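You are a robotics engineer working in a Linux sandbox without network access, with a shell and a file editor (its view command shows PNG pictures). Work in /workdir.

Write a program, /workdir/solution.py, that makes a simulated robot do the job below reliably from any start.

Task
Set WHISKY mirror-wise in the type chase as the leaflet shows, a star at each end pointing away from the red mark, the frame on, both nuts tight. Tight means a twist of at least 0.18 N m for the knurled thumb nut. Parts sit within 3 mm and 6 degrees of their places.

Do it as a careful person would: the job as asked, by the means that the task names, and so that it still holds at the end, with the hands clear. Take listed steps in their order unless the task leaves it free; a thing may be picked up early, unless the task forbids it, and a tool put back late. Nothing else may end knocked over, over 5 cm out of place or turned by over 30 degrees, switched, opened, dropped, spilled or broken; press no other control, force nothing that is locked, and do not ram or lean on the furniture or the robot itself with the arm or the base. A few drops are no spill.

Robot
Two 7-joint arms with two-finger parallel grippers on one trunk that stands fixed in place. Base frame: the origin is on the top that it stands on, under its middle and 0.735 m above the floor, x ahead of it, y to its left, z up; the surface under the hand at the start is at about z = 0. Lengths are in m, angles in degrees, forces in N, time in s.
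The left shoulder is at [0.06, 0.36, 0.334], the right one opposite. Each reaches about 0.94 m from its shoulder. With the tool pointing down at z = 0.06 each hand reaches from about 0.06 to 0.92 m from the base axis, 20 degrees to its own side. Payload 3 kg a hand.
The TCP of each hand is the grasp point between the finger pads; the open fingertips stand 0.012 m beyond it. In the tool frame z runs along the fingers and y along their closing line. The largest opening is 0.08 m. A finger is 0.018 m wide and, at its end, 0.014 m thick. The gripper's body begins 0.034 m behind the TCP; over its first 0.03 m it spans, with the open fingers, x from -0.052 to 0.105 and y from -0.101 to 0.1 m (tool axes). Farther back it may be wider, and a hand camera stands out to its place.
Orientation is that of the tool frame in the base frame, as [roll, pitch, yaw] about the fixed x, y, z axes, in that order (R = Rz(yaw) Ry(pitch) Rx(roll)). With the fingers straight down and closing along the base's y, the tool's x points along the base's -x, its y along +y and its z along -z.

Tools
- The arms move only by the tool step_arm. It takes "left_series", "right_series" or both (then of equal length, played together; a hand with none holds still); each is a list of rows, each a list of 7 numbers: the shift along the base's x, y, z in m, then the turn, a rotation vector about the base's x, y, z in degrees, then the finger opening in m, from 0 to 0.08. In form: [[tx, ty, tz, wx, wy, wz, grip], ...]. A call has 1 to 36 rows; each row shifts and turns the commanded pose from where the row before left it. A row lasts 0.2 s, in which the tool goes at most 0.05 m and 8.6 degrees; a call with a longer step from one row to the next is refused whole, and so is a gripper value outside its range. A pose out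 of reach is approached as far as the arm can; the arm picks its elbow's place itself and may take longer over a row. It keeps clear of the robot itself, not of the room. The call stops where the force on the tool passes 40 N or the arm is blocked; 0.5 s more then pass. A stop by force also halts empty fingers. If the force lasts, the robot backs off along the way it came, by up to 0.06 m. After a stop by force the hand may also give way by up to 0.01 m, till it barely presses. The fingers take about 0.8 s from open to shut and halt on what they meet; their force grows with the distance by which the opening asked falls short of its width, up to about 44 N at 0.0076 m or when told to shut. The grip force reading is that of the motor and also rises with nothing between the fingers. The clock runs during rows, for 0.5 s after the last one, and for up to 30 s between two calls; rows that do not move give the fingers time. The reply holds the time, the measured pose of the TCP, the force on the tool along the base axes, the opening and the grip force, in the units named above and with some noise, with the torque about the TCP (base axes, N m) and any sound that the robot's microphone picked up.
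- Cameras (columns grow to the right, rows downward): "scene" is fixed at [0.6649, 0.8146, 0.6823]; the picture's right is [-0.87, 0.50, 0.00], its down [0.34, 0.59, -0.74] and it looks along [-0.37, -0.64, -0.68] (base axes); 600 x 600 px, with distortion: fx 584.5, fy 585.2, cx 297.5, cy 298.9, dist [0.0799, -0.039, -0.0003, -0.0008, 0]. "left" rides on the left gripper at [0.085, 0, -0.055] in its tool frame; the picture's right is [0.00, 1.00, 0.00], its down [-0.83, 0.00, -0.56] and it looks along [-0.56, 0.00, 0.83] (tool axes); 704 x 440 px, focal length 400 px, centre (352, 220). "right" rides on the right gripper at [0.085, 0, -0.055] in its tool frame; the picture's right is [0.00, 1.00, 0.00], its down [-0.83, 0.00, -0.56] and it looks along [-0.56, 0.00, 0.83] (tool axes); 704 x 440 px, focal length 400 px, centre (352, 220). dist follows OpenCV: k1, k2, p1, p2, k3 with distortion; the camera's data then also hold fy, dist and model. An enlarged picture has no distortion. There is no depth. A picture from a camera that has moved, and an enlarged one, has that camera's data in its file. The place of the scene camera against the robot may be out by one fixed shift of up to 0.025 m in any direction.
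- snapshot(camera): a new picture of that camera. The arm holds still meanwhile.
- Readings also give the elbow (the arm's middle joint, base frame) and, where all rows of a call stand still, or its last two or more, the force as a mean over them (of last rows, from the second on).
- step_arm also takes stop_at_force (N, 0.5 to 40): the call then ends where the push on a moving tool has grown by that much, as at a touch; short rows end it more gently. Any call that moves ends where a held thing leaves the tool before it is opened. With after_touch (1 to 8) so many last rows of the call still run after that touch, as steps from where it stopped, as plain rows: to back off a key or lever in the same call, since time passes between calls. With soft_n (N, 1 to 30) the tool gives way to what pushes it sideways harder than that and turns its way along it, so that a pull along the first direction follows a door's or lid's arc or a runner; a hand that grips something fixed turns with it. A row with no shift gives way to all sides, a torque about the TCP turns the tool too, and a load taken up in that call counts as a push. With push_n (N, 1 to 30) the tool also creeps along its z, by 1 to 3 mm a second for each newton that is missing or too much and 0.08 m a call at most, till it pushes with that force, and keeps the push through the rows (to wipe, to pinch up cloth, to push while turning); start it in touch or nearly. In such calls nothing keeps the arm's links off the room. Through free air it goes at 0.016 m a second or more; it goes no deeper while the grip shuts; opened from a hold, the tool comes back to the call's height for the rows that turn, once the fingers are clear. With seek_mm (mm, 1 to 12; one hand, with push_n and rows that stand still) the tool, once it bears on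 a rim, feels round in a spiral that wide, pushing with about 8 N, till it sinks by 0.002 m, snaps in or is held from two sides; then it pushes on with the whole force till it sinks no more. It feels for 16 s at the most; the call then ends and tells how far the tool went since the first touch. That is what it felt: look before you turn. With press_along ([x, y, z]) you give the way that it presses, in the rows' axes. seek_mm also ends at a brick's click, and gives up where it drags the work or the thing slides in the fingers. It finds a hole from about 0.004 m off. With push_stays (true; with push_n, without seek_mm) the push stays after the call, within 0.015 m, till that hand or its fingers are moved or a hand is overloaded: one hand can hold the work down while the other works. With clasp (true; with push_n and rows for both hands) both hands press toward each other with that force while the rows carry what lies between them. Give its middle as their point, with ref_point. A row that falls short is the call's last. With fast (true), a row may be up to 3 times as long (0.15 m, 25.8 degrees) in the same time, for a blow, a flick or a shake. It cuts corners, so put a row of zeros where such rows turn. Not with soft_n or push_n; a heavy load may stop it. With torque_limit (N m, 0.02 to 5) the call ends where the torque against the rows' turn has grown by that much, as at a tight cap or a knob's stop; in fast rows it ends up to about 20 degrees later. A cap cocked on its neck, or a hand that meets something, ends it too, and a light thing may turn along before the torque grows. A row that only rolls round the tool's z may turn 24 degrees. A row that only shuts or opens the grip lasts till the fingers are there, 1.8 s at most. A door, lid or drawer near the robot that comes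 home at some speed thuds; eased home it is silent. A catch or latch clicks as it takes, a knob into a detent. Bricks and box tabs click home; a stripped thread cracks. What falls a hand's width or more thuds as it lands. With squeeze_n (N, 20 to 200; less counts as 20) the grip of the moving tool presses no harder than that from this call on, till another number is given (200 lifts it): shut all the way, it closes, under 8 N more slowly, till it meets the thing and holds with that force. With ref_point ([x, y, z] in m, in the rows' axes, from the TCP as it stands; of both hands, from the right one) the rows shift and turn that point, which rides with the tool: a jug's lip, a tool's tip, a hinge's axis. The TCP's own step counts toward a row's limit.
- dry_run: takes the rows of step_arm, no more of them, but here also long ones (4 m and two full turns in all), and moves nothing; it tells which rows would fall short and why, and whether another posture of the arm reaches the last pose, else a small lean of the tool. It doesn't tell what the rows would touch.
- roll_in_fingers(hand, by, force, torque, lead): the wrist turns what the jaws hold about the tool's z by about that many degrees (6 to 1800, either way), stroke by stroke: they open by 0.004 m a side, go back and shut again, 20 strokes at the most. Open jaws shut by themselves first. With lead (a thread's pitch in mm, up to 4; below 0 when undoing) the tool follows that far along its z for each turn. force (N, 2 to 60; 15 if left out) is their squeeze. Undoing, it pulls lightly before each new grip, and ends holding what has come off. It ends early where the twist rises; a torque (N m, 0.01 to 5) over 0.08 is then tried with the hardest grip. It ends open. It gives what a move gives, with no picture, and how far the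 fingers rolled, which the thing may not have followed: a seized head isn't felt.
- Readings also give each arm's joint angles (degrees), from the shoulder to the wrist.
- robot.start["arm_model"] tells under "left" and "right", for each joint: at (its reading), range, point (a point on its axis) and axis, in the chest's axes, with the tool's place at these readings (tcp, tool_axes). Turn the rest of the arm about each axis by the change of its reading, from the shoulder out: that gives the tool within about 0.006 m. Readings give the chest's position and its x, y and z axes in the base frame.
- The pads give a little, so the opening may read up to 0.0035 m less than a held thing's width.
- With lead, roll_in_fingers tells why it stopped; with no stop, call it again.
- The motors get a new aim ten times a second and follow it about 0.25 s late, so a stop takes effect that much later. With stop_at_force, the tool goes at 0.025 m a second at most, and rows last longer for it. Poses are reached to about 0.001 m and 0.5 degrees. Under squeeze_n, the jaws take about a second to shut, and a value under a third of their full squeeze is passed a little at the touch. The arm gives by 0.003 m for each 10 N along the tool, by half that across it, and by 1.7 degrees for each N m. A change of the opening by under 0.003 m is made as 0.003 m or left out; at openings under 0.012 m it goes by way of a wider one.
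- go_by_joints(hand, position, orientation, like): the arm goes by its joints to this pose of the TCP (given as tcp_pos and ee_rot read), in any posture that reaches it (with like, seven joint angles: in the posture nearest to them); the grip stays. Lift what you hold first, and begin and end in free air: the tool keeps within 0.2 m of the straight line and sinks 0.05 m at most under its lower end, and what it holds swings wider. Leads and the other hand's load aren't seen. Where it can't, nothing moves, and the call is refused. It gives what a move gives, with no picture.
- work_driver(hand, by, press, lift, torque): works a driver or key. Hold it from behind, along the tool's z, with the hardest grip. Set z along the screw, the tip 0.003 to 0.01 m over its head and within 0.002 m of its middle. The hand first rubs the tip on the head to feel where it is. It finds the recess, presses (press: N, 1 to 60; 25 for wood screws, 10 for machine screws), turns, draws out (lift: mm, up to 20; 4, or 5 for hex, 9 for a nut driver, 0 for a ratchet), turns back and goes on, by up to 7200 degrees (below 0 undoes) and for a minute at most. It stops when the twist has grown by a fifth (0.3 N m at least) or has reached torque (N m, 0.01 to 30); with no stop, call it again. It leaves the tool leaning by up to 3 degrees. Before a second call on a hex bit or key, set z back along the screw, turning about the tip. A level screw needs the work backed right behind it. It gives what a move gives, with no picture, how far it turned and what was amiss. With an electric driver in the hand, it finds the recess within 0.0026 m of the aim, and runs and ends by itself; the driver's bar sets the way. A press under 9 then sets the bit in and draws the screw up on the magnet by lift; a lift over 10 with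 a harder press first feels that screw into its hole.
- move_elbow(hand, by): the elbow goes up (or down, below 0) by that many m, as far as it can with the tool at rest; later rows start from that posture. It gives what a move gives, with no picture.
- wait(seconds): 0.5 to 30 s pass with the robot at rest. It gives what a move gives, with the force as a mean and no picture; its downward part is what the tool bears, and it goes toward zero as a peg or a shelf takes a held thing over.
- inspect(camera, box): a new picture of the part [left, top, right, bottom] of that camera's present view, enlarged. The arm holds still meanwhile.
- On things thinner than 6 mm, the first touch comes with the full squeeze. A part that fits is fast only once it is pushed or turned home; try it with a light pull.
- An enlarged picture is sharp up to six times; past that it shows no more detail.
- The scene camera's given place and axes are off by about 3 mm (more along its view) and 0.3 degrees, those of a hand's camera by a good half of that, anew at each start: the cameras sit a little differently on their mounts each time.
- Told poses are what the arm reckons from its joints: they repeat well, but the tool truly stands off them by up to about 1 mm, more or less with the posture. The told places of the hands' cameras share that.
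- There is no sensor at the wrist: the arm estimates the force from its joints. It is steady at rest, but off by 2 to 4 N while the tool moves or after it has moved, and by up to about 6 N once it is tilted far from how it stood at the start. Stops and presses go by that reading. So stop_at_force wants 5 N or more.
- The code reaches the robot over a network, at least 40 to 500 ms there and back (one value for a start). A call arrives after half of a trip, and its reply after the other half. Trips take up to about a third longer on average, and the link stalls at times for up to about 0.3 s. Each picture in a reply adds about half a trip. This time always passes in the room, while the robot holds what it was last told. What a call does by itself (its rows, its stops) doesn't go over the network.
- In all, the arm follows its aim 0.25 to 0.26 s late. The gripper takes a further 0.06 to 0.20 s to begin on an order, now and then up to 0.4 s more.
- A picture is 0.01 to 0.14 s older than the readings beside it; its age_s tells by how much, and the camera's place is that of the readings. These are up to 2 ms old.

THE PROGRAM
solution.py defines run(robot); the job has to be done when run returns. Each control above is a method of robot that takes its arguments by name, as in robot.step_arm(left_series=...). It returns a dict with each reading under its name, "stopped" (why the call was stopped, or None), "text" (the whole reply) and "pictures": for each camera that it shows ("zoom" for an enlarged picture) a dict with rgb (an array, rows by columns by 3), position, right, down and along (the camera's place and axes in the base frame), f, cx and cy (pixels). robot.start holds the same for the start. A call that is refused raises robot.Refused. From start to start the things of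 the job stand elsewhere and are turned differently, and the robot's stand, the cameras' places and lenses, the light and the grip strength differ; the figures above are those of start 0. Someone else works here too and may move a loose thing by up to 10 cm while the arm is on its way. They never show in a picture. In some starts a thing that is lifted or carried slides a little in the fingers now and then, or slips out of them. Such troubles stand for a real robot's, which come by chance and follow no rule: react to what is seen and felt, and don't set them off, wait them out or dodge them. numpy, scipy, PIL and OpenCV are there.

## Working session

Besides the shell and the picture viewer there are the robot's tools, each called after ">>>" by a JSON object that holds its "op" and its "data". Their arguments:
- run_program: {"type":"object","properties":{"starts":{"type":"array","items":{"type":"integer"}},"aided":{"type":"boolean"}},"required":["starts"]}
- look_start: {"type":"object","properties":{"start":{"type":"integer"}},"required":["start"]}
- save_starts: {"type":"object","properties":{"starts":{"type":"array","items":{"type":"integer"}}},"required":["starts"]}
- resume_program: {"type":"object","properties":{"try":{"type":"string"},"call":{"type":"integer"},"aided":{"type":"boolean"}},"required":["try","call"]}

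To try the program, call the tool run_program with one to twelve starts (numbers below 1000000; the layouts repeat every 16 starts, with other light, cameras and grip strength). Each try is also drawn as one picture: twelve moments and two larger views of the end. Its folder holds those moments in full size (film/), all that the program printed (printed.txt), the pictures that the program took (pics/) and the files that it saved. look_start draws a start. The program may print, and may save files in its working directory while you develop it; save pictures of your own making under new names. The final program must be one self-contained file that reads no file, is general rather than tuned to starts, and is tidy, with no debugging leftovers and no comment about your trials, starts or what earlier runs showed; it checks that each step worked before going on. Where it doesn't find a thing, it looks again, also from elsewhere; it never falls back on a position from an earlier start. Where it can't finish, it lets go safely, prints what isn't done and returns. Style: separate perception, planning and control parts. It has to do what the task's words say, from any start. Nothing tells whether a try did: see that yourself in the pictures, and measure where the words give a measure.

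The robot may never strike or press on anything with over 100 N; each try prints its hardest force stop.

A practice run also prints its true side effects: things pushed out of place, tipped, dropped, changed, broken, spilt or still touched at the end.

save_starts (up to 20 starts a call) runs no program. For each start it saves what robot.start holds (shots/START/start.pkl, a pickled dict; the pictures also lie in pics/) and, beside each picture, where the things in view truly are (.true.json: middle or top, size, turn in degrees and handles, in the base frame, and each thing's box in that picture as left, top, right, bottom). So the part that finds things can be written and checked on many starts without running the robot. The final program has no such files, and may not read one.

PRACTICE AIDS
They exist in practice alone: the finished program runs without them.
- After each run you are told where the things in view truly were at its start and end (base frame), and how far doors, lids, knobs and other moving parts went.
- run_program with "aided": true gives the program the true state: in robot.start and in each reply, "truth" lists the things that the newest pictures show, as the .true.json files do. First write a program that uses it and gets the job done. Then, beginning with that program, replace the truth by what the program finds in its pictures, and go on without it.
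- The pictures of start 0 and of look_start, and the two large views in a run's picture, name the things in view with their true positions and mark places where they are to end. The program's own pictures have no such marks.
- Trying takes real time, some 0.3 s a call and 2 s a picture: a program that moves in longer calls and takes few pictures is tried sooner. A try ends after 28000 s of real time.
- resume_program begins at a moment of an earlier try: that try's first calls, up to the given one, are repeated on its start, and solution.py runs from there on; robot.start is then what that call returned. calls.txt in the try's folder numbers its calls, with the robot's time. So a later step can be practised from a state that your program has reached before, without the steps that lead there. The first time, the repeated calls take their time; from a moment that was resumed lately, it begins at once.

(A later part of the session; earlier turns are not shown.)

```bash
cd /workdir && cat src/c_planning.py
```

```text
# ======================================================================================
# Planning
# ======================================================================================

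CAMERA_DOWN = 34.0       # the pitch at which a hand's camera looks straight down
CAMERA = pose_of(85, 0, -55, pitch=-CAMERA_DOWN) @ pose_of(yaw=90)    # in the tool's axes
HOVER = 100.0            # height of the TCP for close looks and for travel
FRAME_GRIP_X = 22.0      # the frame is held off its middle, so that one end of its window is in view
STROKE = 80.0            # a nut is turned by this much at a time, so the fingers miss the stars
NUT_GRIP = 15.8          # height of the TCP over the underside of a nut
FINGER_WIDTH, FINGER_TIP = 18.0, 12.0
MOST_GRASPS = 24         # so many grasps on one part are put to the robot

# A way to hold a part: the tool's pose in the part's axes before the fingers shut and after,
# their opening before and after, and how awkward it is.
Grip = namedtuple("Grip", "aim hold opening width cost")

# A grip by one hand on a part at a pose, and whether the part can then go straight to its place.
Grasp = namedtuple("Grasp", "side pose grip direct")


def tool_pose(position, heading, pitch=0.0):
    """The tool pointing down; heading is the way its camera looks, and pitch lifts the camera."""
    return pose_of(*position, yaw=heading) @ pose_of(pitch=180 + pitch)


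def heading_of(tool):
    return np.degrees(np.arctan2(-tool[0, 1], tool[1, 1]))


def pitch_of(tool):
    return np.degrees(np.arctan2(tool[2, 0], -tool[2, 2]))


def camera_over(x, y, z, heading, pitch=CAMERA_DOWN):
    """The tool's pose that puts its camera at a place."""
    return tool_pose((x, y, z), heading, pitch) @ pose_of(*-CAMERA[:3, 3])


class Kinematics:
    """One arm's joints, from the robot's own model. It plans with the elbow upright."""

    def __init__(self, model, chest, tool):
        self.home, self.limits = np.array(model["at"], float), np.array(model["range"], float)
        self.points = transform(chest, 1000 * np.array(model["point"]))
        self.axes = np.array(model["axis"]) @ chest[:3, :3].T
        self.axes /= np.linalg.norm(self.axes, axis=1, keepdims=True)
        self.tool, self.shoulder = tool, self.points[1]
        self.roll_sense = -np.sign(self.axes[6] @ tool[:3, 2])
        self.limits[3, 0] = max(self.limits[3, 0], 32.0)    # short of the stretched arm

    def forward(self, joints):
        """The tool's pose, and a point and the direction of each joint's axis."""
        turns = Rotation.from_rotvec(self.axes * (joints - self.home)[:, None], degrees=True).as_matrix()
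        motion, points, axes = np.eye(4), [], []
        for point, axis, turn in zip(self.points, self.axes, turns):
            points.append(motion[:3, :3] @ point + motion[:3, 3])
            axes.append(motion[:3, :3] @ axis)
            link = np.eye(4)
            link[:3, :3], link[:3, 3] = turn, point - turn @ point
            motion = motion @ link
        return motion @ self.tool, np.array(points), np.array(axes)

    def polar(self, tool):
        """Bearing and distance of a pose from the shoulder, seen from above."""
        x, y = tool[:2, 3] - self.shoulder[:2]
        return np.degrees(np.arctan2(y, x)), np.hypot(x, y)

    def posture(self, goal):
        """Joint angles for a pose, or None."""
        swing = wrap(self.polar(goal)[0] - self.polar(self.tool)[0])
        joints = self.home.copy()
        joints[0] += np.sign(self.axes[0, 2]) * swing
        joints[6] += self.roll_sense * wrap(heading_of(goal) - heading_of(self.tool) - swing)
        for _ in range(25):
            tool, points, axes = self.forward(joints)
            miss = np.r_[difference(tool, goal), -joints[2]]
            if np.abs(miss).max() < 0.2:
                middle = self.limits[6].mean()
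                joints[6] = middle + wrap(joints[6] - middle)
                return joints
            slopes = np.vstack([np.radians(np.cross(axes, tool[:3, 3] - points).T), axes.T, np.eye(7)[2]])
            change = np.linalg.solve(slopes.T @ slopes + 1e-3 * np.eye(7), slopes.T @ miss)
            joints += change * min(1.0, 25 / np.abs(change).max())
        return None

    def roll_room(self, goal):
        """How far the wrist's last joint stays from its stops at a pose."""
        joints = self.posture(goal)
        return -1.0 if joints is None else min(joints[6] - self.limits[6, 0], self.limits[6, 1] - joints[6])

    def room(self, goal):
        """How far the joints stay from their limits at a pose; below 0 it is out of reach."""
        joints = self.posture(goal)
        if joints is None:
            return -1.0
        room = np.minimum(joints - self.limits[:, 0], self.limits[:, 1] - joints)
        room[3] *= 5     # the elbow may fold nearly all the way
        room[6] -= 8     # the wrist must not come near its stop
        return float(room.min())


def surface_points(box, spacing):
    spans = [np.linspace(low, high, int(np.ceil((high - low) / spacing)) + 1)
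             for low, high in zip(box.low, box.high)]
    points = np.stack(np.meshgrid(*spans), axis=-1).reshape(-1, 3)
    return transform(box.pose, points[np.any((points == box.low) | (points == box.high), axis=1)])


@lru_cache(maxsize=None)
def hand_points(opening):
    """Points on the fingers, the gripper, its camera and the wrist, in the tool's axes."""
    tool = np.eye(4)
    body = [block(tool, 44, 202, -34, -103), block(tool, 30, 34, -45, -82, x=-37),
            block(tool, 90, 32, -49, -85, x=67), block(tool, 100, 100, -108, -250)]
    return np.vstack([surface_points(box, 5) for box in finger_boxes(tool, opening)]
                     + [surface_points(box, 15) for box in body])


def gap_between(points, boxes):
    """The least distance from some points to some boxes."""
    middle = points.mean(axis=0)
    radius, gap = np.linalg.norm(points - middle, axis=1).max(), 100.0

    def distances(box, points):
        local = transform(inverse(box.pose), points)
        return np.linalg.norm(np.maximum(np.maximum(box.low - local, local - box.high), 0), axis=-1)

    for box in boxes:
        if distances(box, middle) < radius + gap:
            gap = min(gap, distances(box, points).min())
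    return gap


class Scene:
    """What is known of the things on the top."""

    def __init__(self, shoulders):
        self.chase = self.leaflet = self.rest = None
        self.loose = []      # parts that are yet to be fitted
        self.standing = [shoulder[:2] for shoulder in shoulders]    # places known to be on the top
        self.pillars = [(np.zeros(2), 70.0, 0.0)]    # the robot's own body: axis, radius, lower end
        self.pillars += [(shoulder[:2], *size) for shoulder in shoulders for size in ((100.0, 0.0), (135.0, 235.0))]

    def boxes(self, but=()):
        parts = [self.chase, self.leaflet, self.rest, *self.loose]
        parts += members_of(self.chase) if self.chase else []
        return [box for part in parts if part and part not in but for box in boxes_of(part)]

    def strangers(self, parts):
        """Those of some parts that stand where nothing was known to be."""
        return [part for part in parts if gap_between(part.pose[None, :3, 3], self.boxes()) > 8]

    def clearance(self, tool, opening, but=(), held=None):
        """How near the hand, with what it holds, comes to the top and to the things on it."""
        points = transform(tool, hand_points(round(opening)))
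        if held:
            load = boxes_of(Part(held.kind, tool @ held.pose))
            points = np.vstack([points, *(surface_points(box, 8) for box in load)])
        return min(points[:, 2].min() + 5, gap_between(points, self.boxes(but)))

    def body_gap(self, tool):
        """How near the hand comes to the robot's own body."""
        points = transform(tool, hand_points(80))
        return min(np.maximum(np.linalg.norm(points[:, :2] - axis, axis=1) - radius, low - points[:, 2]).min()
                   for axis, radius, low in self.pillars)


def slot_of(index):
    """The pose of a type in the chase's axes, with the line packed against the right end."""
    taken = sum(TYPE_WIDTH[kind] for kind in LINE[:index])
    x = POCKET[0] / 2 - taken - TYPE_WIDTH[LINE[index]] / 2
    return pose_of(x, 0, POCKET_FLOOR)


def plan_members():
    """All that goes into the chase, in the leaflet's order."""
    return [*(Part(kind, slot_of(index)) for index, kind in enumerate(LINE)),
            Part("frame", pose_of(0.3, 0, FRAME_SEAT)),
            *(Part("nut", pose_of(side * STUD_X, 0, NUT_SEAT)) for side in (1, -1))]


def swing_between(arm, start, goal, roll, lead):
    """Poses on an arc round the shoulder, with the wrist turning the way that its stop allows.

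    With a lead of 1 the wrist turns first, with -1 last, and with 0 all the way along.
    """
    (bearing, radius), (end_bearing, end_radius) = arm.polar(start), arm.polar(goal)
    swing = wrap(end_bearing - bearing)
    expected = swing + arm.roll_sense * (arm.posture(goal)[6] - roll)
    turn = expected + wrap(heading_of(goal) - heading_of(start) - expected)
    first = np.array([bearing, radius, start[2, 3], heading_of(start), pitch_of(start)])
    change = np.array([swing, end_radius - radius, goal[2, 3] - start[2, 3], turn,
                       pitch_of(goal) - pitch_of(start)])
    poses = []
    for share in np.linspace(0, 1, 13)[1:-1]:
        shares = share + lead * min(share, 1 - share) * np.array([-1, -1, -1, 1, 1])
        bearing, radius, z, heading, pitch = first + shares * change
        spot = transform(pose_of(*arm.shoulder[:2], z, yaw=bearing), (radius, 0, 0))
        poses.append(tool_pose(spot, heading, pitch))
    return [start, *poses, goal]


def backed_out(scene, tool, distance):
    """A pose that is near the robot's body, moved out toward the chase."""
    if scene.chase is None or scene.body_gap(tool) > 40:
        return tool
    way = (scene.chase.pose - tool)[:2, 3]
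    return pose_of(*distance * way / np.linalg.norm(way)) @ tool


def plan_routes(arm, scene, start, roll, goal, opening, held=None):
    """Ways from one pose to another that miss the things on the top; each is a list of legs."""
    allowed = min(12.0, *(scene.clearance(end, opening, held=held) - 1 for end in (start, goal)))
    cramped = min(scene.body_gap(start), scene.body_gap(goal)) <= 40
    for distance, lead in product((0, 70, 140) if cramped else (0,), (0, 1, -1)):
        for height in (HOVER - 5, 160, 240, 330):
            first, last = (at_height(end, max(end[2, 3], height)) for end in (start, goal))
            ends = [backed_out(scene, end, distance) for end in (first, last)]
            if arm.posture(ends[1]) is None:
                continue
            arc = [first, *swing_between(arm, *ends, roll, lead), last]
            if all(arm.room(pose) > -0.5 for pose in arc[3:-2:2]) and all(
                    scene.clearance(pose, opening, held=held) >= allowed for pose in arc):
                yield [[start, first], arc, [last, goal]]
                break


@lru_cache(maxsize=None)
def grips_for(kind):
    """The ways to hold an upright part. A type that is taken askew turns as the fingers shut."""
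    if kind == "frame":
        tools = [pose_of(yaw=yaw) @ tool_pose((-FRAME_GRIP_X, 0, 14), 0) for yaw in (0, 180)]
        return [Grip(tool, tool, FRAME[1] + 18, FRAME[1], 0) for tool in tools]
    grips = []
    for pitch, play in product((0, 15, -15, 30, -30, 45, -45), (18, 8)):
        cost = abs(pitch) + 18 - play
        if kind == "nut":
            tools = [tool_pose((0, 0, NUT_GRIP + abs(pitch) / 15), turn, pitch) for turn in (0, 180)]
            grips += [Grip(tool, tool, 2 * NUT_RADIUS + play, 2 * NUT_RADIUS, cost) for tool in tools]
            continue
        for heading, skew in product((0, 180, 90, 270), (0, 22, -22)):
            sizes = (BODY_DEPTH, TYPE_WIDTH[kind])
            width, length = sizes[::-1] if heading % 180 else sizes
            # The fingers must not stand out on the side where the type's neighbour will be.
            reach = FINGER_WIDTH / 2 + FINGER_TIP * np.sin(np.radians(abs(pitch))) + 2.5
            x = min(0.0, length / 2 - reach) if abs(pitch) < 20 and not heading % 180 else 0.0
            tool = tool_pose((x, 0, 32), heading, pitch)
            span = width * np.cos(np.radians(skew)) + length * np.sin(np.radians(abs(skew)))
            grips.append(Grip(pose_of(yaw=skew) @ tool, tool, span + play, width,
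                              cost + 2 * abs(skew) + 5 * bool(heading % 180)))
    return grips


def reach_at(arm, tool):
    """The joints' room at a pose and at the hovering height over it."""
    room = arm.room(tool)
    return min(room, arm.room(at_height(tool, HOVER))) if room > 0 else room


def room_to_fit(arm, kind, goal, grip):
    """The joints' room while a part that is held in some way is fitted at a pose."""
    if abs(grip[1, 1]) < 0.9 or abs(pitch_of(grip)) > (1 if kind == "nut" else 20):
        return -1.0
    turns = (-STROKE / 2, STROKE / 2) if kind == "nut" else (0,)
    return min(reach_at(arm, goal @ pose_of(yaw=turn) @ grip) for turn in turns)


def plan_nut_grip(arms, pose):
    """The hand that best turns a nut on its stud, and its tool's pose."""
    grips = [tool_pose((0, 0, NUT_GRIP), heading) for heading in (0, 180)]
    side, grip = max(product(arms, grips),
                     key=lambda way: min(40, room_to_fit(arms[way[0]], "nut", pose, way[1])))
    return side, pose @ grip


def finger_overhang(kind, grip):
    """How far the fingers stand out from a type on the side where its neighbour will be."""
    reach = FINGER_WIDTH / 2 + FINGER_TIP * abs(grip[0, 2])
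    return grip[0, 3] + reach - TYPE_WIDTH[kind] / 2


def is_well_held(kind, grip):
    """Whether a part can be fitted as it sits in the fingers."""
    if kind in GLYPHS:
        return abs(pitch_of(grip)) < 25 and finger_overhang(kind, grip) < 1 and 26 < grip[2, 3] < 43
    if kind == "nut":
        return abs(pitch_of(grip)) < 12 and abs(grip[0, 3]) < 6 and 10 < grip[2, 3] < 22
    return abs(pitch_of(grip)) < 15 and grip[2, 3] > 11


def plan_grasps(arms, scene, part, place, most_cost=np.inf):
    """The ways to take a part, best first; the best ones bring it straight to its place."""
    ranked = []
    for grip, side in product(grips_for(part.kind), arms):
        if grip.cost > most_cost:
            continue
        end_room = -1.0
        if place is not None:
            end_room = room_to_fit(arms[side], part.kind, scene.chase.pose @ place, grip.hold)
        for pose in twins_of(part):
            tool = pose @ grip.aim
            room = reach_at(arms[side], tool)
            if room < 4:
                continue
            gap = min(scene.clearance(at_height(tool, z), grip.opening, but=(part, scene.rest))
                      for z in np.linspace(tool[2, 3], HOVER, 3))
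            body_gap = min(scene.body_gap(tool), scene.body_gap(at_height(tool, HOVER)))
            if gap < 1.5 or body_gap < -60:
                continue
            worth = min(room, 30) / 2 + 3 * min(gap, 12) - grip.cost + 8 * (side == "left")
            worth += min(body_gap, 20) + (4 * body_gap - 100) * (body_gap < 0)
            worth += (end_room > 15) * (100 + min(end_room, 30) / 2)
            ranked.append((worth, Grasp(side, pose, grip, end_room > 15)))
    return [grasp for _, grasp in sorted(ranked, key=lambda pair: -pair[0])]


def plan_pick(arms, scene, kind, place):
    """Parts to take, each with a grasp, best first.

    These are the parts of a kind, and at last their neighbours, which may be in the way.
    """
    parts = sorted((part for part in scene.loose if part.kind == kind), key=lambda part: -part.score)
    parts = sorted(parts[:2 if kind in ("star", "nut") else 1],
                   key=lambda part: apart(part.pose, scene.chase.pose @ place))
    plans = [[(part, grasp) for grasp in plan_grasps(arms, scene, part, place)[:MOST_GRASPS]]
             for part in parts]
    yield from chain(*sorted(filter(None, plans), key=lambda plan: not plan[0][1].direct))
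    for part in parts:
        for other in sorted(scene.loose, key=lambda other: apart(other.pose, part.pose)):
            if other not in parts and other.kind != "frame" and apart(other.pose, part.pose) < 120:
                yield from product([other], plan_grasps(arms, scene, other, None)[:MOST_GRASPS])


def plan_looks(arm, chase):
    """Three poses over one spot of the chase, with the wrist turned differently."""
    bearing, turns = arm.polar(chase)[0], (-70, 0, 70)
    spot = max((transform(chase, (x, 0, HOVER)) for x in (0, 40, 80)),
               key=lambda spot: min(30, arm.room(tool_pose(spot, bearing))))
    looks = [[tool_pose(spot, yaw_of(chase) + across + turn) for turn in turns] for across in (90, -90)]
    return max(looks, key=lambda tools: min(map(arm.roll_room, tools)))


def free_spots(arms, scene):
    """Places on the top that are well clear of everything, the handiest first."""
    middle = pose_of(*np.mean([arm.shoulder for arm in arms.values()], axis=0))
    spots = [scene.chase.pose @ pose_of(x, y)
             for x in range(-320, 321, 40) for y in range(-280, 1, 40)]
    gaps = [gap_between(spot[None, :3, 3], scene.boxes()) for spot in spots]
    return sorted((spot for spot, gap in zip(spots, gaps) if gap >= 50 and on_top(scene, spot)),
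                  key=lambda spot: apart(spot, scene.chase.pose) + apart(spot, middle) / 2)


def plan_set_downs(arms, scene, side, held, place):
    """Poses on the top where a held part can be left; at first those that suit its place."""
    def poses():
        for spot in free_spots(arms, scene):
            for turn in (0, 180, 45, 225, -45, 135, 90, 270):
                pose = pose_of(*spot[:2, 3], yaw=arms[side].polar(spot)[0] + turn)
                tool = pose @ inverse(held.pose)
                if (reach_at(arms[side], tool) >= 20 and scene.body_gap(at_height(tool, HOVER)) >= 20
                        and scene.clearance(raised(tool, 5), 50, held=held) >= 7):
                    yield pose

    def suits(pose):
        grasps = plan_grasps(arms, scene, Part(held.kind, pose), place, most_cost=1)
        return any(grasp.direct for grasp in grasps[:1])

    if place is not None:
        yield from islice(filter(suits, poses()), 8)
    yield from islice(poses(), 0, 60, 3)


def on_top(scene, spot):
    """Whether a spot lies among the places where things were seen to stand."""
    corners = cv2.convexHull(np.array(scene.standing, np.float32))
    return cv2.pointPolygonTest(corners, tuple(map(float, spot[:2, 3])), True) > 0
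```

```bash
cd /workdir && cat src/d_control.py src/dev.py
```

```text
# ======================================================================================
# Control
# ======================================================================================

MOST_ROWS = 36
STILL = np.zeros(6)
LIGHT_SQUEEZE, FULL_SQUEEZE = 25.0, 200.0


class Setback(Exception):
    """A step did not work, but may be tried again."""


class NoWay(Setback):
    """A hand cannot get to a pose; it has not moved."""


class Dropped(Setback):
    """The held part has left the fingers."""


class Stuck(Exception):
    """The job cannot be finished."""


def steps_along(poses, shift, turn):
    """Eased steps along a line of poses, none longer than shift and turn."""
    moves = [difference(a, b) for a, b in zip(poses, poses[1:])]
    costs = [max(np.linalg.norm(move[:3]) / shift, np.linalg.norm(move[3:]) / turn, 1e-6) for move in moves]
    marks = np.r_[0, np.cumsum(costs)]
    if marks[-1] < 0.02:
        return []
    count = int(np.ceil(marks[-1] + 0.7))
    speeds = np.minimum(1, np.minimum(np.arange(count) + 0.7, np.arange(count)[::-1] + 0.6))
    path = [poses[0]]
    for mark in np.cumsum(speeds) / speeds.sum() * marks[-1]:
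        leg = min(np.searchsorted(marks, mark), len(moves)) - 1
        path.append(stepped(poses[leg], moves[leg] * (mark - marks[leg]) / costs[leg]))
    return [difference(a, b) for a, b in zip(path, path[1:])]


def roll_steps(angle, pace, sink):
    count = max(1, int(np.ceil(abs(angle) / pace)))
    return [np.array([0, 0, -sink, 0, 0, angle]) / count] * count


class Hand:
    """One arm with its gripper and camera. Both hands share the newest readings."""

    def __init__(self, robot, side, readings):
        self.robot, self.side, self.readings = robot, side, readings
        chest = np.eye(4)
        chest[:3, :3] = np.transpose(readings["chest axes"])
        chest[:3, 3] = 1000 * np.array(readings["chest position"])
        self.arm = Kinematics(readings["arm_model"][side], chest, self.pose)
        picture = readings["pictures"][side]
        self.size, self.focal = np.array(picture["rgb"].shape[1::-1]), picture["f"]
        self.opening = 80.0
        self.mount, self.calibrated = np.eye(4), False
        self.held, self.held_width = None, 0.0    # the held part has its pose in the tool's axes

    def read(self, name):
        return self.readings[f"{self.side}_{name}"]

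    @property
    def pose(self):
        return pose_of(*1000 * np.array(self.read("tcp_pos")), *self.read("ee_rot"))

    @property
    def width(self):
        return 1000 * self.read("width")

    def rows(self, steps, openings=None):
        openings = openings or [self.opening] * len(steps)
        return [[*map(float, step[:3] / 1000), *map(float, step[3:]), opening / 1000]
                for step, opening in zip(steps, openings)]

    def send(self, steps, openings=None, **options):
        """Play steps; the answer is why they were stopped, or None."""
        rows, stopped = self.rows(steps, openings), None
        while rows and not stopped:
            reply = self.robot.step_arm(**{f"{self.side}_series": rows[:MOST_ROWS]}, **options)
            self.readings.update(reply)
            rows, stopped = rows[MOST_ROWS:], reply["stopped"]
            if self.held and self.width < self.held_width - 4:
                kind, self.held = self.held.kind, None
                raise Dropped(f"the {kind} slipped out of the fingers")
        return stopped

    def can_follow(self, poses):
        """Ask the robot whether the arm can go through some poses."""
        steps = [difference(a, b) for a, b in zip([self.pose, *poses], poses)]
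        reply = self.robot.dry_run(**{f"{self.side}_series": self.rows(steps)})
        return not reply.get(f"{self.side} hand would fall short")

    def follow(self, legs):
        """Travel through free air, coming to rest at the end of each leg."""
        steps = []
        for leg in legs:
            part = steps_along(leg, 35.0, 7.5)
            steps += part + [STILL] * bool(part)
        stopped = self.send(steps + [STILL])
        miss = difference(self.pose, legs[-1][-1])
        if stopped or np.linalg.norm(miss[:3]) > 8 or np.linalg.norm(miss[3:]) > 4:
            raise Setback(f"the {self.side} hand did not get where it was to go")

    def elbow_aside(self):
        """Whether the elbow has swung well out of the upright plane through shoulder and hand."""
        plane = pose_of(*self.arm.shoulder, yaw=self.arm.polar(self.pose)[0])
        return abs(transform(inverse(plane), 1000 * np.array(self.read("elbow")))[1]) > 90

    def raise_elbow(self):
        if self.elbow_aside():
            with suppress(self.robot.Refused):
                self.readings.update(self.robot.move_elbow(hand=self.side, by=0.3))

    def go_by(self, legs):
        """Follow a route. An elbow that the robot has swung aside is raised as soon as may be."""
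        self.raise_elbow()
        poses = [pose for leg in legs for pose in leg[1:]]
        if self.elbow_aside():
            while poses and self.elbow_aside():
                piece, poses = poses[:4], poses[4:]
                self.follow([[self.pose, *piece]])
                self.raise_elbow()
            legs = [[self.pose, *poses]]
        if poses:
            self.follow(legs)
            self.raise_elbow()

    def feel_to(self, goal, pace=4.0, force=8.0):
        """Go straight and slowly to a pose; the answer is whether something stopped the hand."""
        steps = steps_along([self.pose, goal], pace, 2.0)
        return bool(steps) and bool(self.send(steps + [STILL], stop_at_force=force))

    def settle(self, goal, shift=0.25, turn=0.3, rounds=4):
        """Work off the error that friction in the joints leaves.

        The error that may stay is shift along the closing line and turn about the vertical;
        every other way it is twice as much.
        """
        limits = np.array([2 * shift, shift, 2 * shift, 2 * turn, 2 * turn, turn])
        level = pose_of(yaw=heading_of(goal))[:3, :3]
        for _ in range(rounds):
            miss = difference(self.pose, goal)
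            if np.all(np.abs(miss.reshape(2, 3) @ level).ravel() <= limits):
                break
            step = miss - np.clip(miss / 2, -0.35, 0.35)
            if self.send([step / 4] * 4 + [STILL], stop_at_force=8.0):
                break

    def lift(self, z=HOVER):
        if self.pose[2, 3] < z - 2:
            self.send(steps_along([self.pose, at_height(self.pose, z)], 15.0, 5.0) + [STILL])

    def open(self, opening):
        self.held, self.opening = None, float(min(opening, 80.0))
        self.send([STILL])

    def shut(self):
        self.opening = 0.0
        self.send([STILL, STILL], squeeze_n=FULL_SQUEEZE)

    def seek(self, reach):
        """Feel round in a small spiral till the load sinks into place."""
        self.send([STILL] * 3, push_n=6.0, seek_mm=reach)

    def twist(self, angle, pace, torque, sink=0.0):
        """Turn clockwise about the vertical; the answer is whether the twist stopped the hand."""
        return bool(self.send(roll_steps(-angle, pace, sink) + [STILL], torque_limit=torque))

    def regrip(self, heading, opening, rise=0.0):
        """Open the fingers, turn the wrist back to a heading, and shut them again lightly."""
        steps = roll_steps(wrap(heading - heading_of(self.pose)), 8.0 if rise else 21.0, -rise)
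        self.opening = 0.0
        self.send([STILL, *steps, STILL, STILL], [opening] * (len(steps) + 2) + [0.0],
                  squeeze_n=LIGHT_SQUEEZE)

    def tighten(self, angle, torque):
        """Turn with the hardest grip and end open; the answer is whether the torque was reached."""
        reply = self.robot.roll_in_fingers(hand=self.side, by=angle, force=60, torque=torque,
                                           lead=NUT_PITCH)
        self.readings.update(reply)
        self.opening = self.width
        return "torque asked" in (reply["stopped"] or "")

    def load(self):
        """The held part in the base frame."""
        return Part(self.held.kind, self.pose @ self.held.pose)

    def view_of(self, picture):
        return View(picture, self.mount, finger_boxes(self.pose, self.width + 1))

    def enlarged(self, low, high):
        box = [int(round(value)) for value in (*low, *high)]
        return self.robot.inspect(camera=self.side, box=box)["pictures"]["zoom"]

    def look(self):
        return self.view_of(self.robot.snapshot(camera=self.side)["pictures"][self.side])

    def look_sharply(self):
        """The whole view at twice the size, joined from its four quarters."""
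        half = self.size // 2
        tiles = [[self.enlarged(half * (column, row), half * (column + 1, row + 1))
                  for column in (0, 1)] for row in (0, 1)]
        rgb = np.vstack([np.hstack([tile["rgb"] for tile in row]) for row in tiles])
        return self.view_of(dict(tiles[0][0], rgb=rgb))
# ---------------- development hooks (not part of the final program)
import pickle, sys, traceback, time
np.set_printoptions(precision=2, suppress=True, linewidth=200)
LOG = dict(views=[], fits=[], states={}); DEV = dict(truth=[], job=None)

import builtins
_LINES = []
def _log(*a): _LINES.append(' '.join(map(str, a)))
def print(*a):
    _log('PRINT', *a); builtins.print(*a)
def _who(n=2):
    f = sys._getframe(n); names = []
    while f and len(names) < 3:
        if not f.f_code.co_name.startswith(('_', '<')): names.append(f.f_code.co_name)
        f = f.f_back
    return '<'.join(names)
def _tname(t):
    n = t['name']
    if 'star' in n and 'type' in n: return 'star'
    if 'letter' in n: return n.split()[2].upper()
    for k in ('rest', 'chase', 'frame', 'nut', 'leaflet'):
        if k in n: return k
def _tpose(t):
    k = _tname(t); p = pose_of(t['centre'][0]*1e3, t['centre'][1]*1e3, t['foot_top_z'][0]*1e3, yaw=t['yaw'])
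    return p @ pose_of(y={'chase': -11, 'leaflet': -96.5}.get(k, 0))
def _six(d): return np.r_[d[:3, 3], Rotation.from_matrix(d[:3, :3]).as_euler('xyz', degrees=True)]
def _vs_truth(kind, pose):
    c = [t for t in DEV['truth'] if _tname(t) == kind]
    if not c: return ''
    t = min(c, key=lambda t: apart(_tpose(t), pose)); d = _six(inverse(_tpose(t)) @ pose)
    n = 360/PERIOD.get(kind, 360); d[5] = wrap(n*d[5])/n
    return f"truth {d[0]:.1f} {d[1]:.1f} {d[2]:.1f} yaw {d[5]:.1f} tilt {t['tilt']}"
def _flat(p): return p and (p.kind, None if p.pose is None else p.pose.copy(), p.score, [_flat(m) for m in p.members])
def _part(f): return f and Part(f[0], f[1], f[2], tuple(map(_part, f[3])))
def _state(j):
    s = j.scene
    return dict(working=j.hand.side, chase=_flat(s.chase), leaflet=_flat(s.leaflet), rest=_flat(s.rest), loose=[_flat(p) for p in s.loose], standing=list(s.standing),
        hands={k: dict(mount=h.mount, calibrated=h.calibrated, opening=h.opening, held=_flat(h.held), held_width=h.held_width) for k, h in j.hands.items()})
def resumed(robot):
    import base64
    st, start = pickle.loads(base64.b64decode(RESUME)); now = dict(robot.start)
    start['pictures'] = {k: dict(f=f, rgb=np.zeros((440, 704, 3))) for k, f in start['pictures'].items()}
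    robot.start = start; j = Job(robot); s = j.scene; j.hand = j.hands[st['working']]
    j.hands['left'].readings.update(now); j.hands['left'].readings.update(robot.wait(seconds=0.5))
    s.chase, s.leaflet, s.rest, s.loose, s.standing = _part(st['chase']), _part(st['leaflet']), _part(st['rest']), [_part(p) for p in st['loose']], st['standing']
    for k, h in j.hands.items(): vars(h).update(st['hands'][k], held=_part(st['hands'][k]['held']))
    return j
class _Robot:
    def __init__(s, r): s.r = r; s.start = r.start; s.Refused = r.Refused; s.n = 0
    def __getattr__(s, name):
        def call(**kw):
            if DEV['job']: LOG['states'][s.n] = _state(DEV['job'])
            try: rep = getattr(s.r, name)(**kw)
            finally: s.n += 1
            if name == 'dry_run' and any('fall short' in k and v for k, v in rep.items()): _log(f'#{s.n} DRY', len(list(kw.values())[0]), rep['text'][:420].replace('\n', ' | '))
            if rep.get('truth') is not None: DEV['truth'] = rep['truth']
            if rep.get('pictures'): DEV['pic'] = list(rep['pictures'].values())[0]
            return rep
        return call
_send = Hand.send
def _dev_send(self, steps, openings=None, **o):
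    r = '!'
    try:
        r = _send(self, steps, openings, **o); return r
    finally:
        p = self.pose; rel = ''
        ch = DEV['job'].scene.chase if DEV['job'] else None
        if ch is not None and self.held is not None: rel = f"load@chase {_six(inverse(ch.pose) @ self.load().pose)}"
        if r == '!' and 'truth' in self.robot.start:
            t0 = self.robot.r.wait(seconds=1.0); self.robot.n += 1
            rep = self.robot.snapshot(camera='scene'); _log('DROPTRUTH', [(_tname(t), np.round(np.array(t['centre'])*1e3).astype(int).tolist(), t['tilt']) for t in rep['truth'] if t['tilt'] > 3 or np.hypot(t['centre'][0]*1e3-p[0,3], t['centre'][1]*1e3-p[1,3]) < 120])
        _log(f"#{self.robot.n} {self.readings['clock']:.0f}s {self.side[0]} {_who()} n{len(steps)} {p[:3,3]} h{heading_of(p):.1f} p{pitch_of(p):.1f} F{self.read('force')} Tz{self.read('torque')[2]} w{self.width:.1f} q{np.round(self.read('joint angles')).astype(int).tolist()} {rel} {r or ''}")
Hand.send = _dev_send
_look = Hand.view_of
def _dev_look(self, picture):
    v = _look(self, picture); v.id = len(LOG['views']); pic = dict(picture)
    pic['png'] = cv2.imencode('.png', np.ascontiguousarray(pic.pop('rgb')), [cv2.IMWRITE_PNG_COMPRESSION, 1])[1].tobytes()
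    LOG['views'].append(dict(pic=pic, who=_who(), side=self.side, tool=self.pose, width=self.width, mount=self.mount, truth=DEV['truth'], call=self.robot.n,
        held=self.held and (self.held.kind, self.held.pose.copy()), hidden=[tuple(b) for b in v.hidden_by]))
    _log(f"#{self.robot.n} view {v.id} {_who()} f{v.focal:.0f}")
    return v
Hand.view_of = _dev_look
_fit = fit_edges
def fit_edges(views, part, spread, boxes=(), **kw):
    r = _fit(views, part, spread, boxes, **kw); who = _who()
    if not who.startswith('find_') or 'find_frame' in who:
        LOG['fits'].append(dict(views=[v.id for v in views], kind=part.kind, pose=part.pose.copy(), spread=spread, boxes=[tuple(b) for b in boxes], kw=kw, who=who, out=r.pose, support=r.support,
            members=[(m.kind, m.pose) for m in getattr(part, 'members', ())]))
        _log(f"   fit{len(LOG['fits'])-1} {part.kind} {who} move {_six(inverse(part.pose) @ r.pose)} support {r.support} {_vs_truth(part.kind, r.pose)}")
    return r
_calibrate = calibrate
def calibrate(*a):
    r = _calibrate(*a); _log('   mount', _six(r[0])); return r
_survey = Job.survey
def _dev_survey(self, *a, **k):
    try: return _survey(self, *a, **k)
    finally:
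        s = self.scene
        for p in [s.chase, s.leaflet, *s.loose]:
            if p: _log(f"   seen {p.kind} {p.score:.2f} {_six(p.pose)} {_vs_truth(p.kind, p.pose)}")
Job.survey = _dev_survey
_init = Job.__init__
def _dev_init(self, robot): _init(self, robot); DEV['job'] = self
Job.__init__ = _dev_init
_run = run
def run(robot):
    DEV['truth'] = robot.start.get('truth') or []; t = time.time()
    if 'arm_model' in robot.start and 'RESUME' not in globals(): LOG['start'] = dict(robot.start, pictures={k: p['f'] for k, p in robot.start['pictures'].items()})
    else: LOG['start'] = pickle.loads(__import__('base64').b64decode(RESUME))[1]
    try: globals().get('experiment', _run)(_Robot(robot))
    except Exception: print(traceback.format_exc())
    if DEV['job']:
        LOG['states']['end'] = _state(DEV['job'])
        for p in DEV['job'].scene.chase.members if DEV['job'].scene.chase else (): _log('fitted', p.kind, p.pose is not None and _six(p.pose))
    _log('real time', round(time.time()-t), 'cpu', round(time.process_time()))
    open('log.txt', 'w').write('\n'.join(_LINES)+'\n')
    pickle.dump(LOG, open('log.pkl', 'wb'))

def _nutyaw(hand):
    ts=[t for t in DEV['truth'] if _tname(t)=='nut']
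    return ts and min(ts,key=lambda t:np.hypot(t['centre'][0]*1e3-hand.pose[0,3],t['centre'][1]*1e3-hand.pose[1,3]))['yaw']
```

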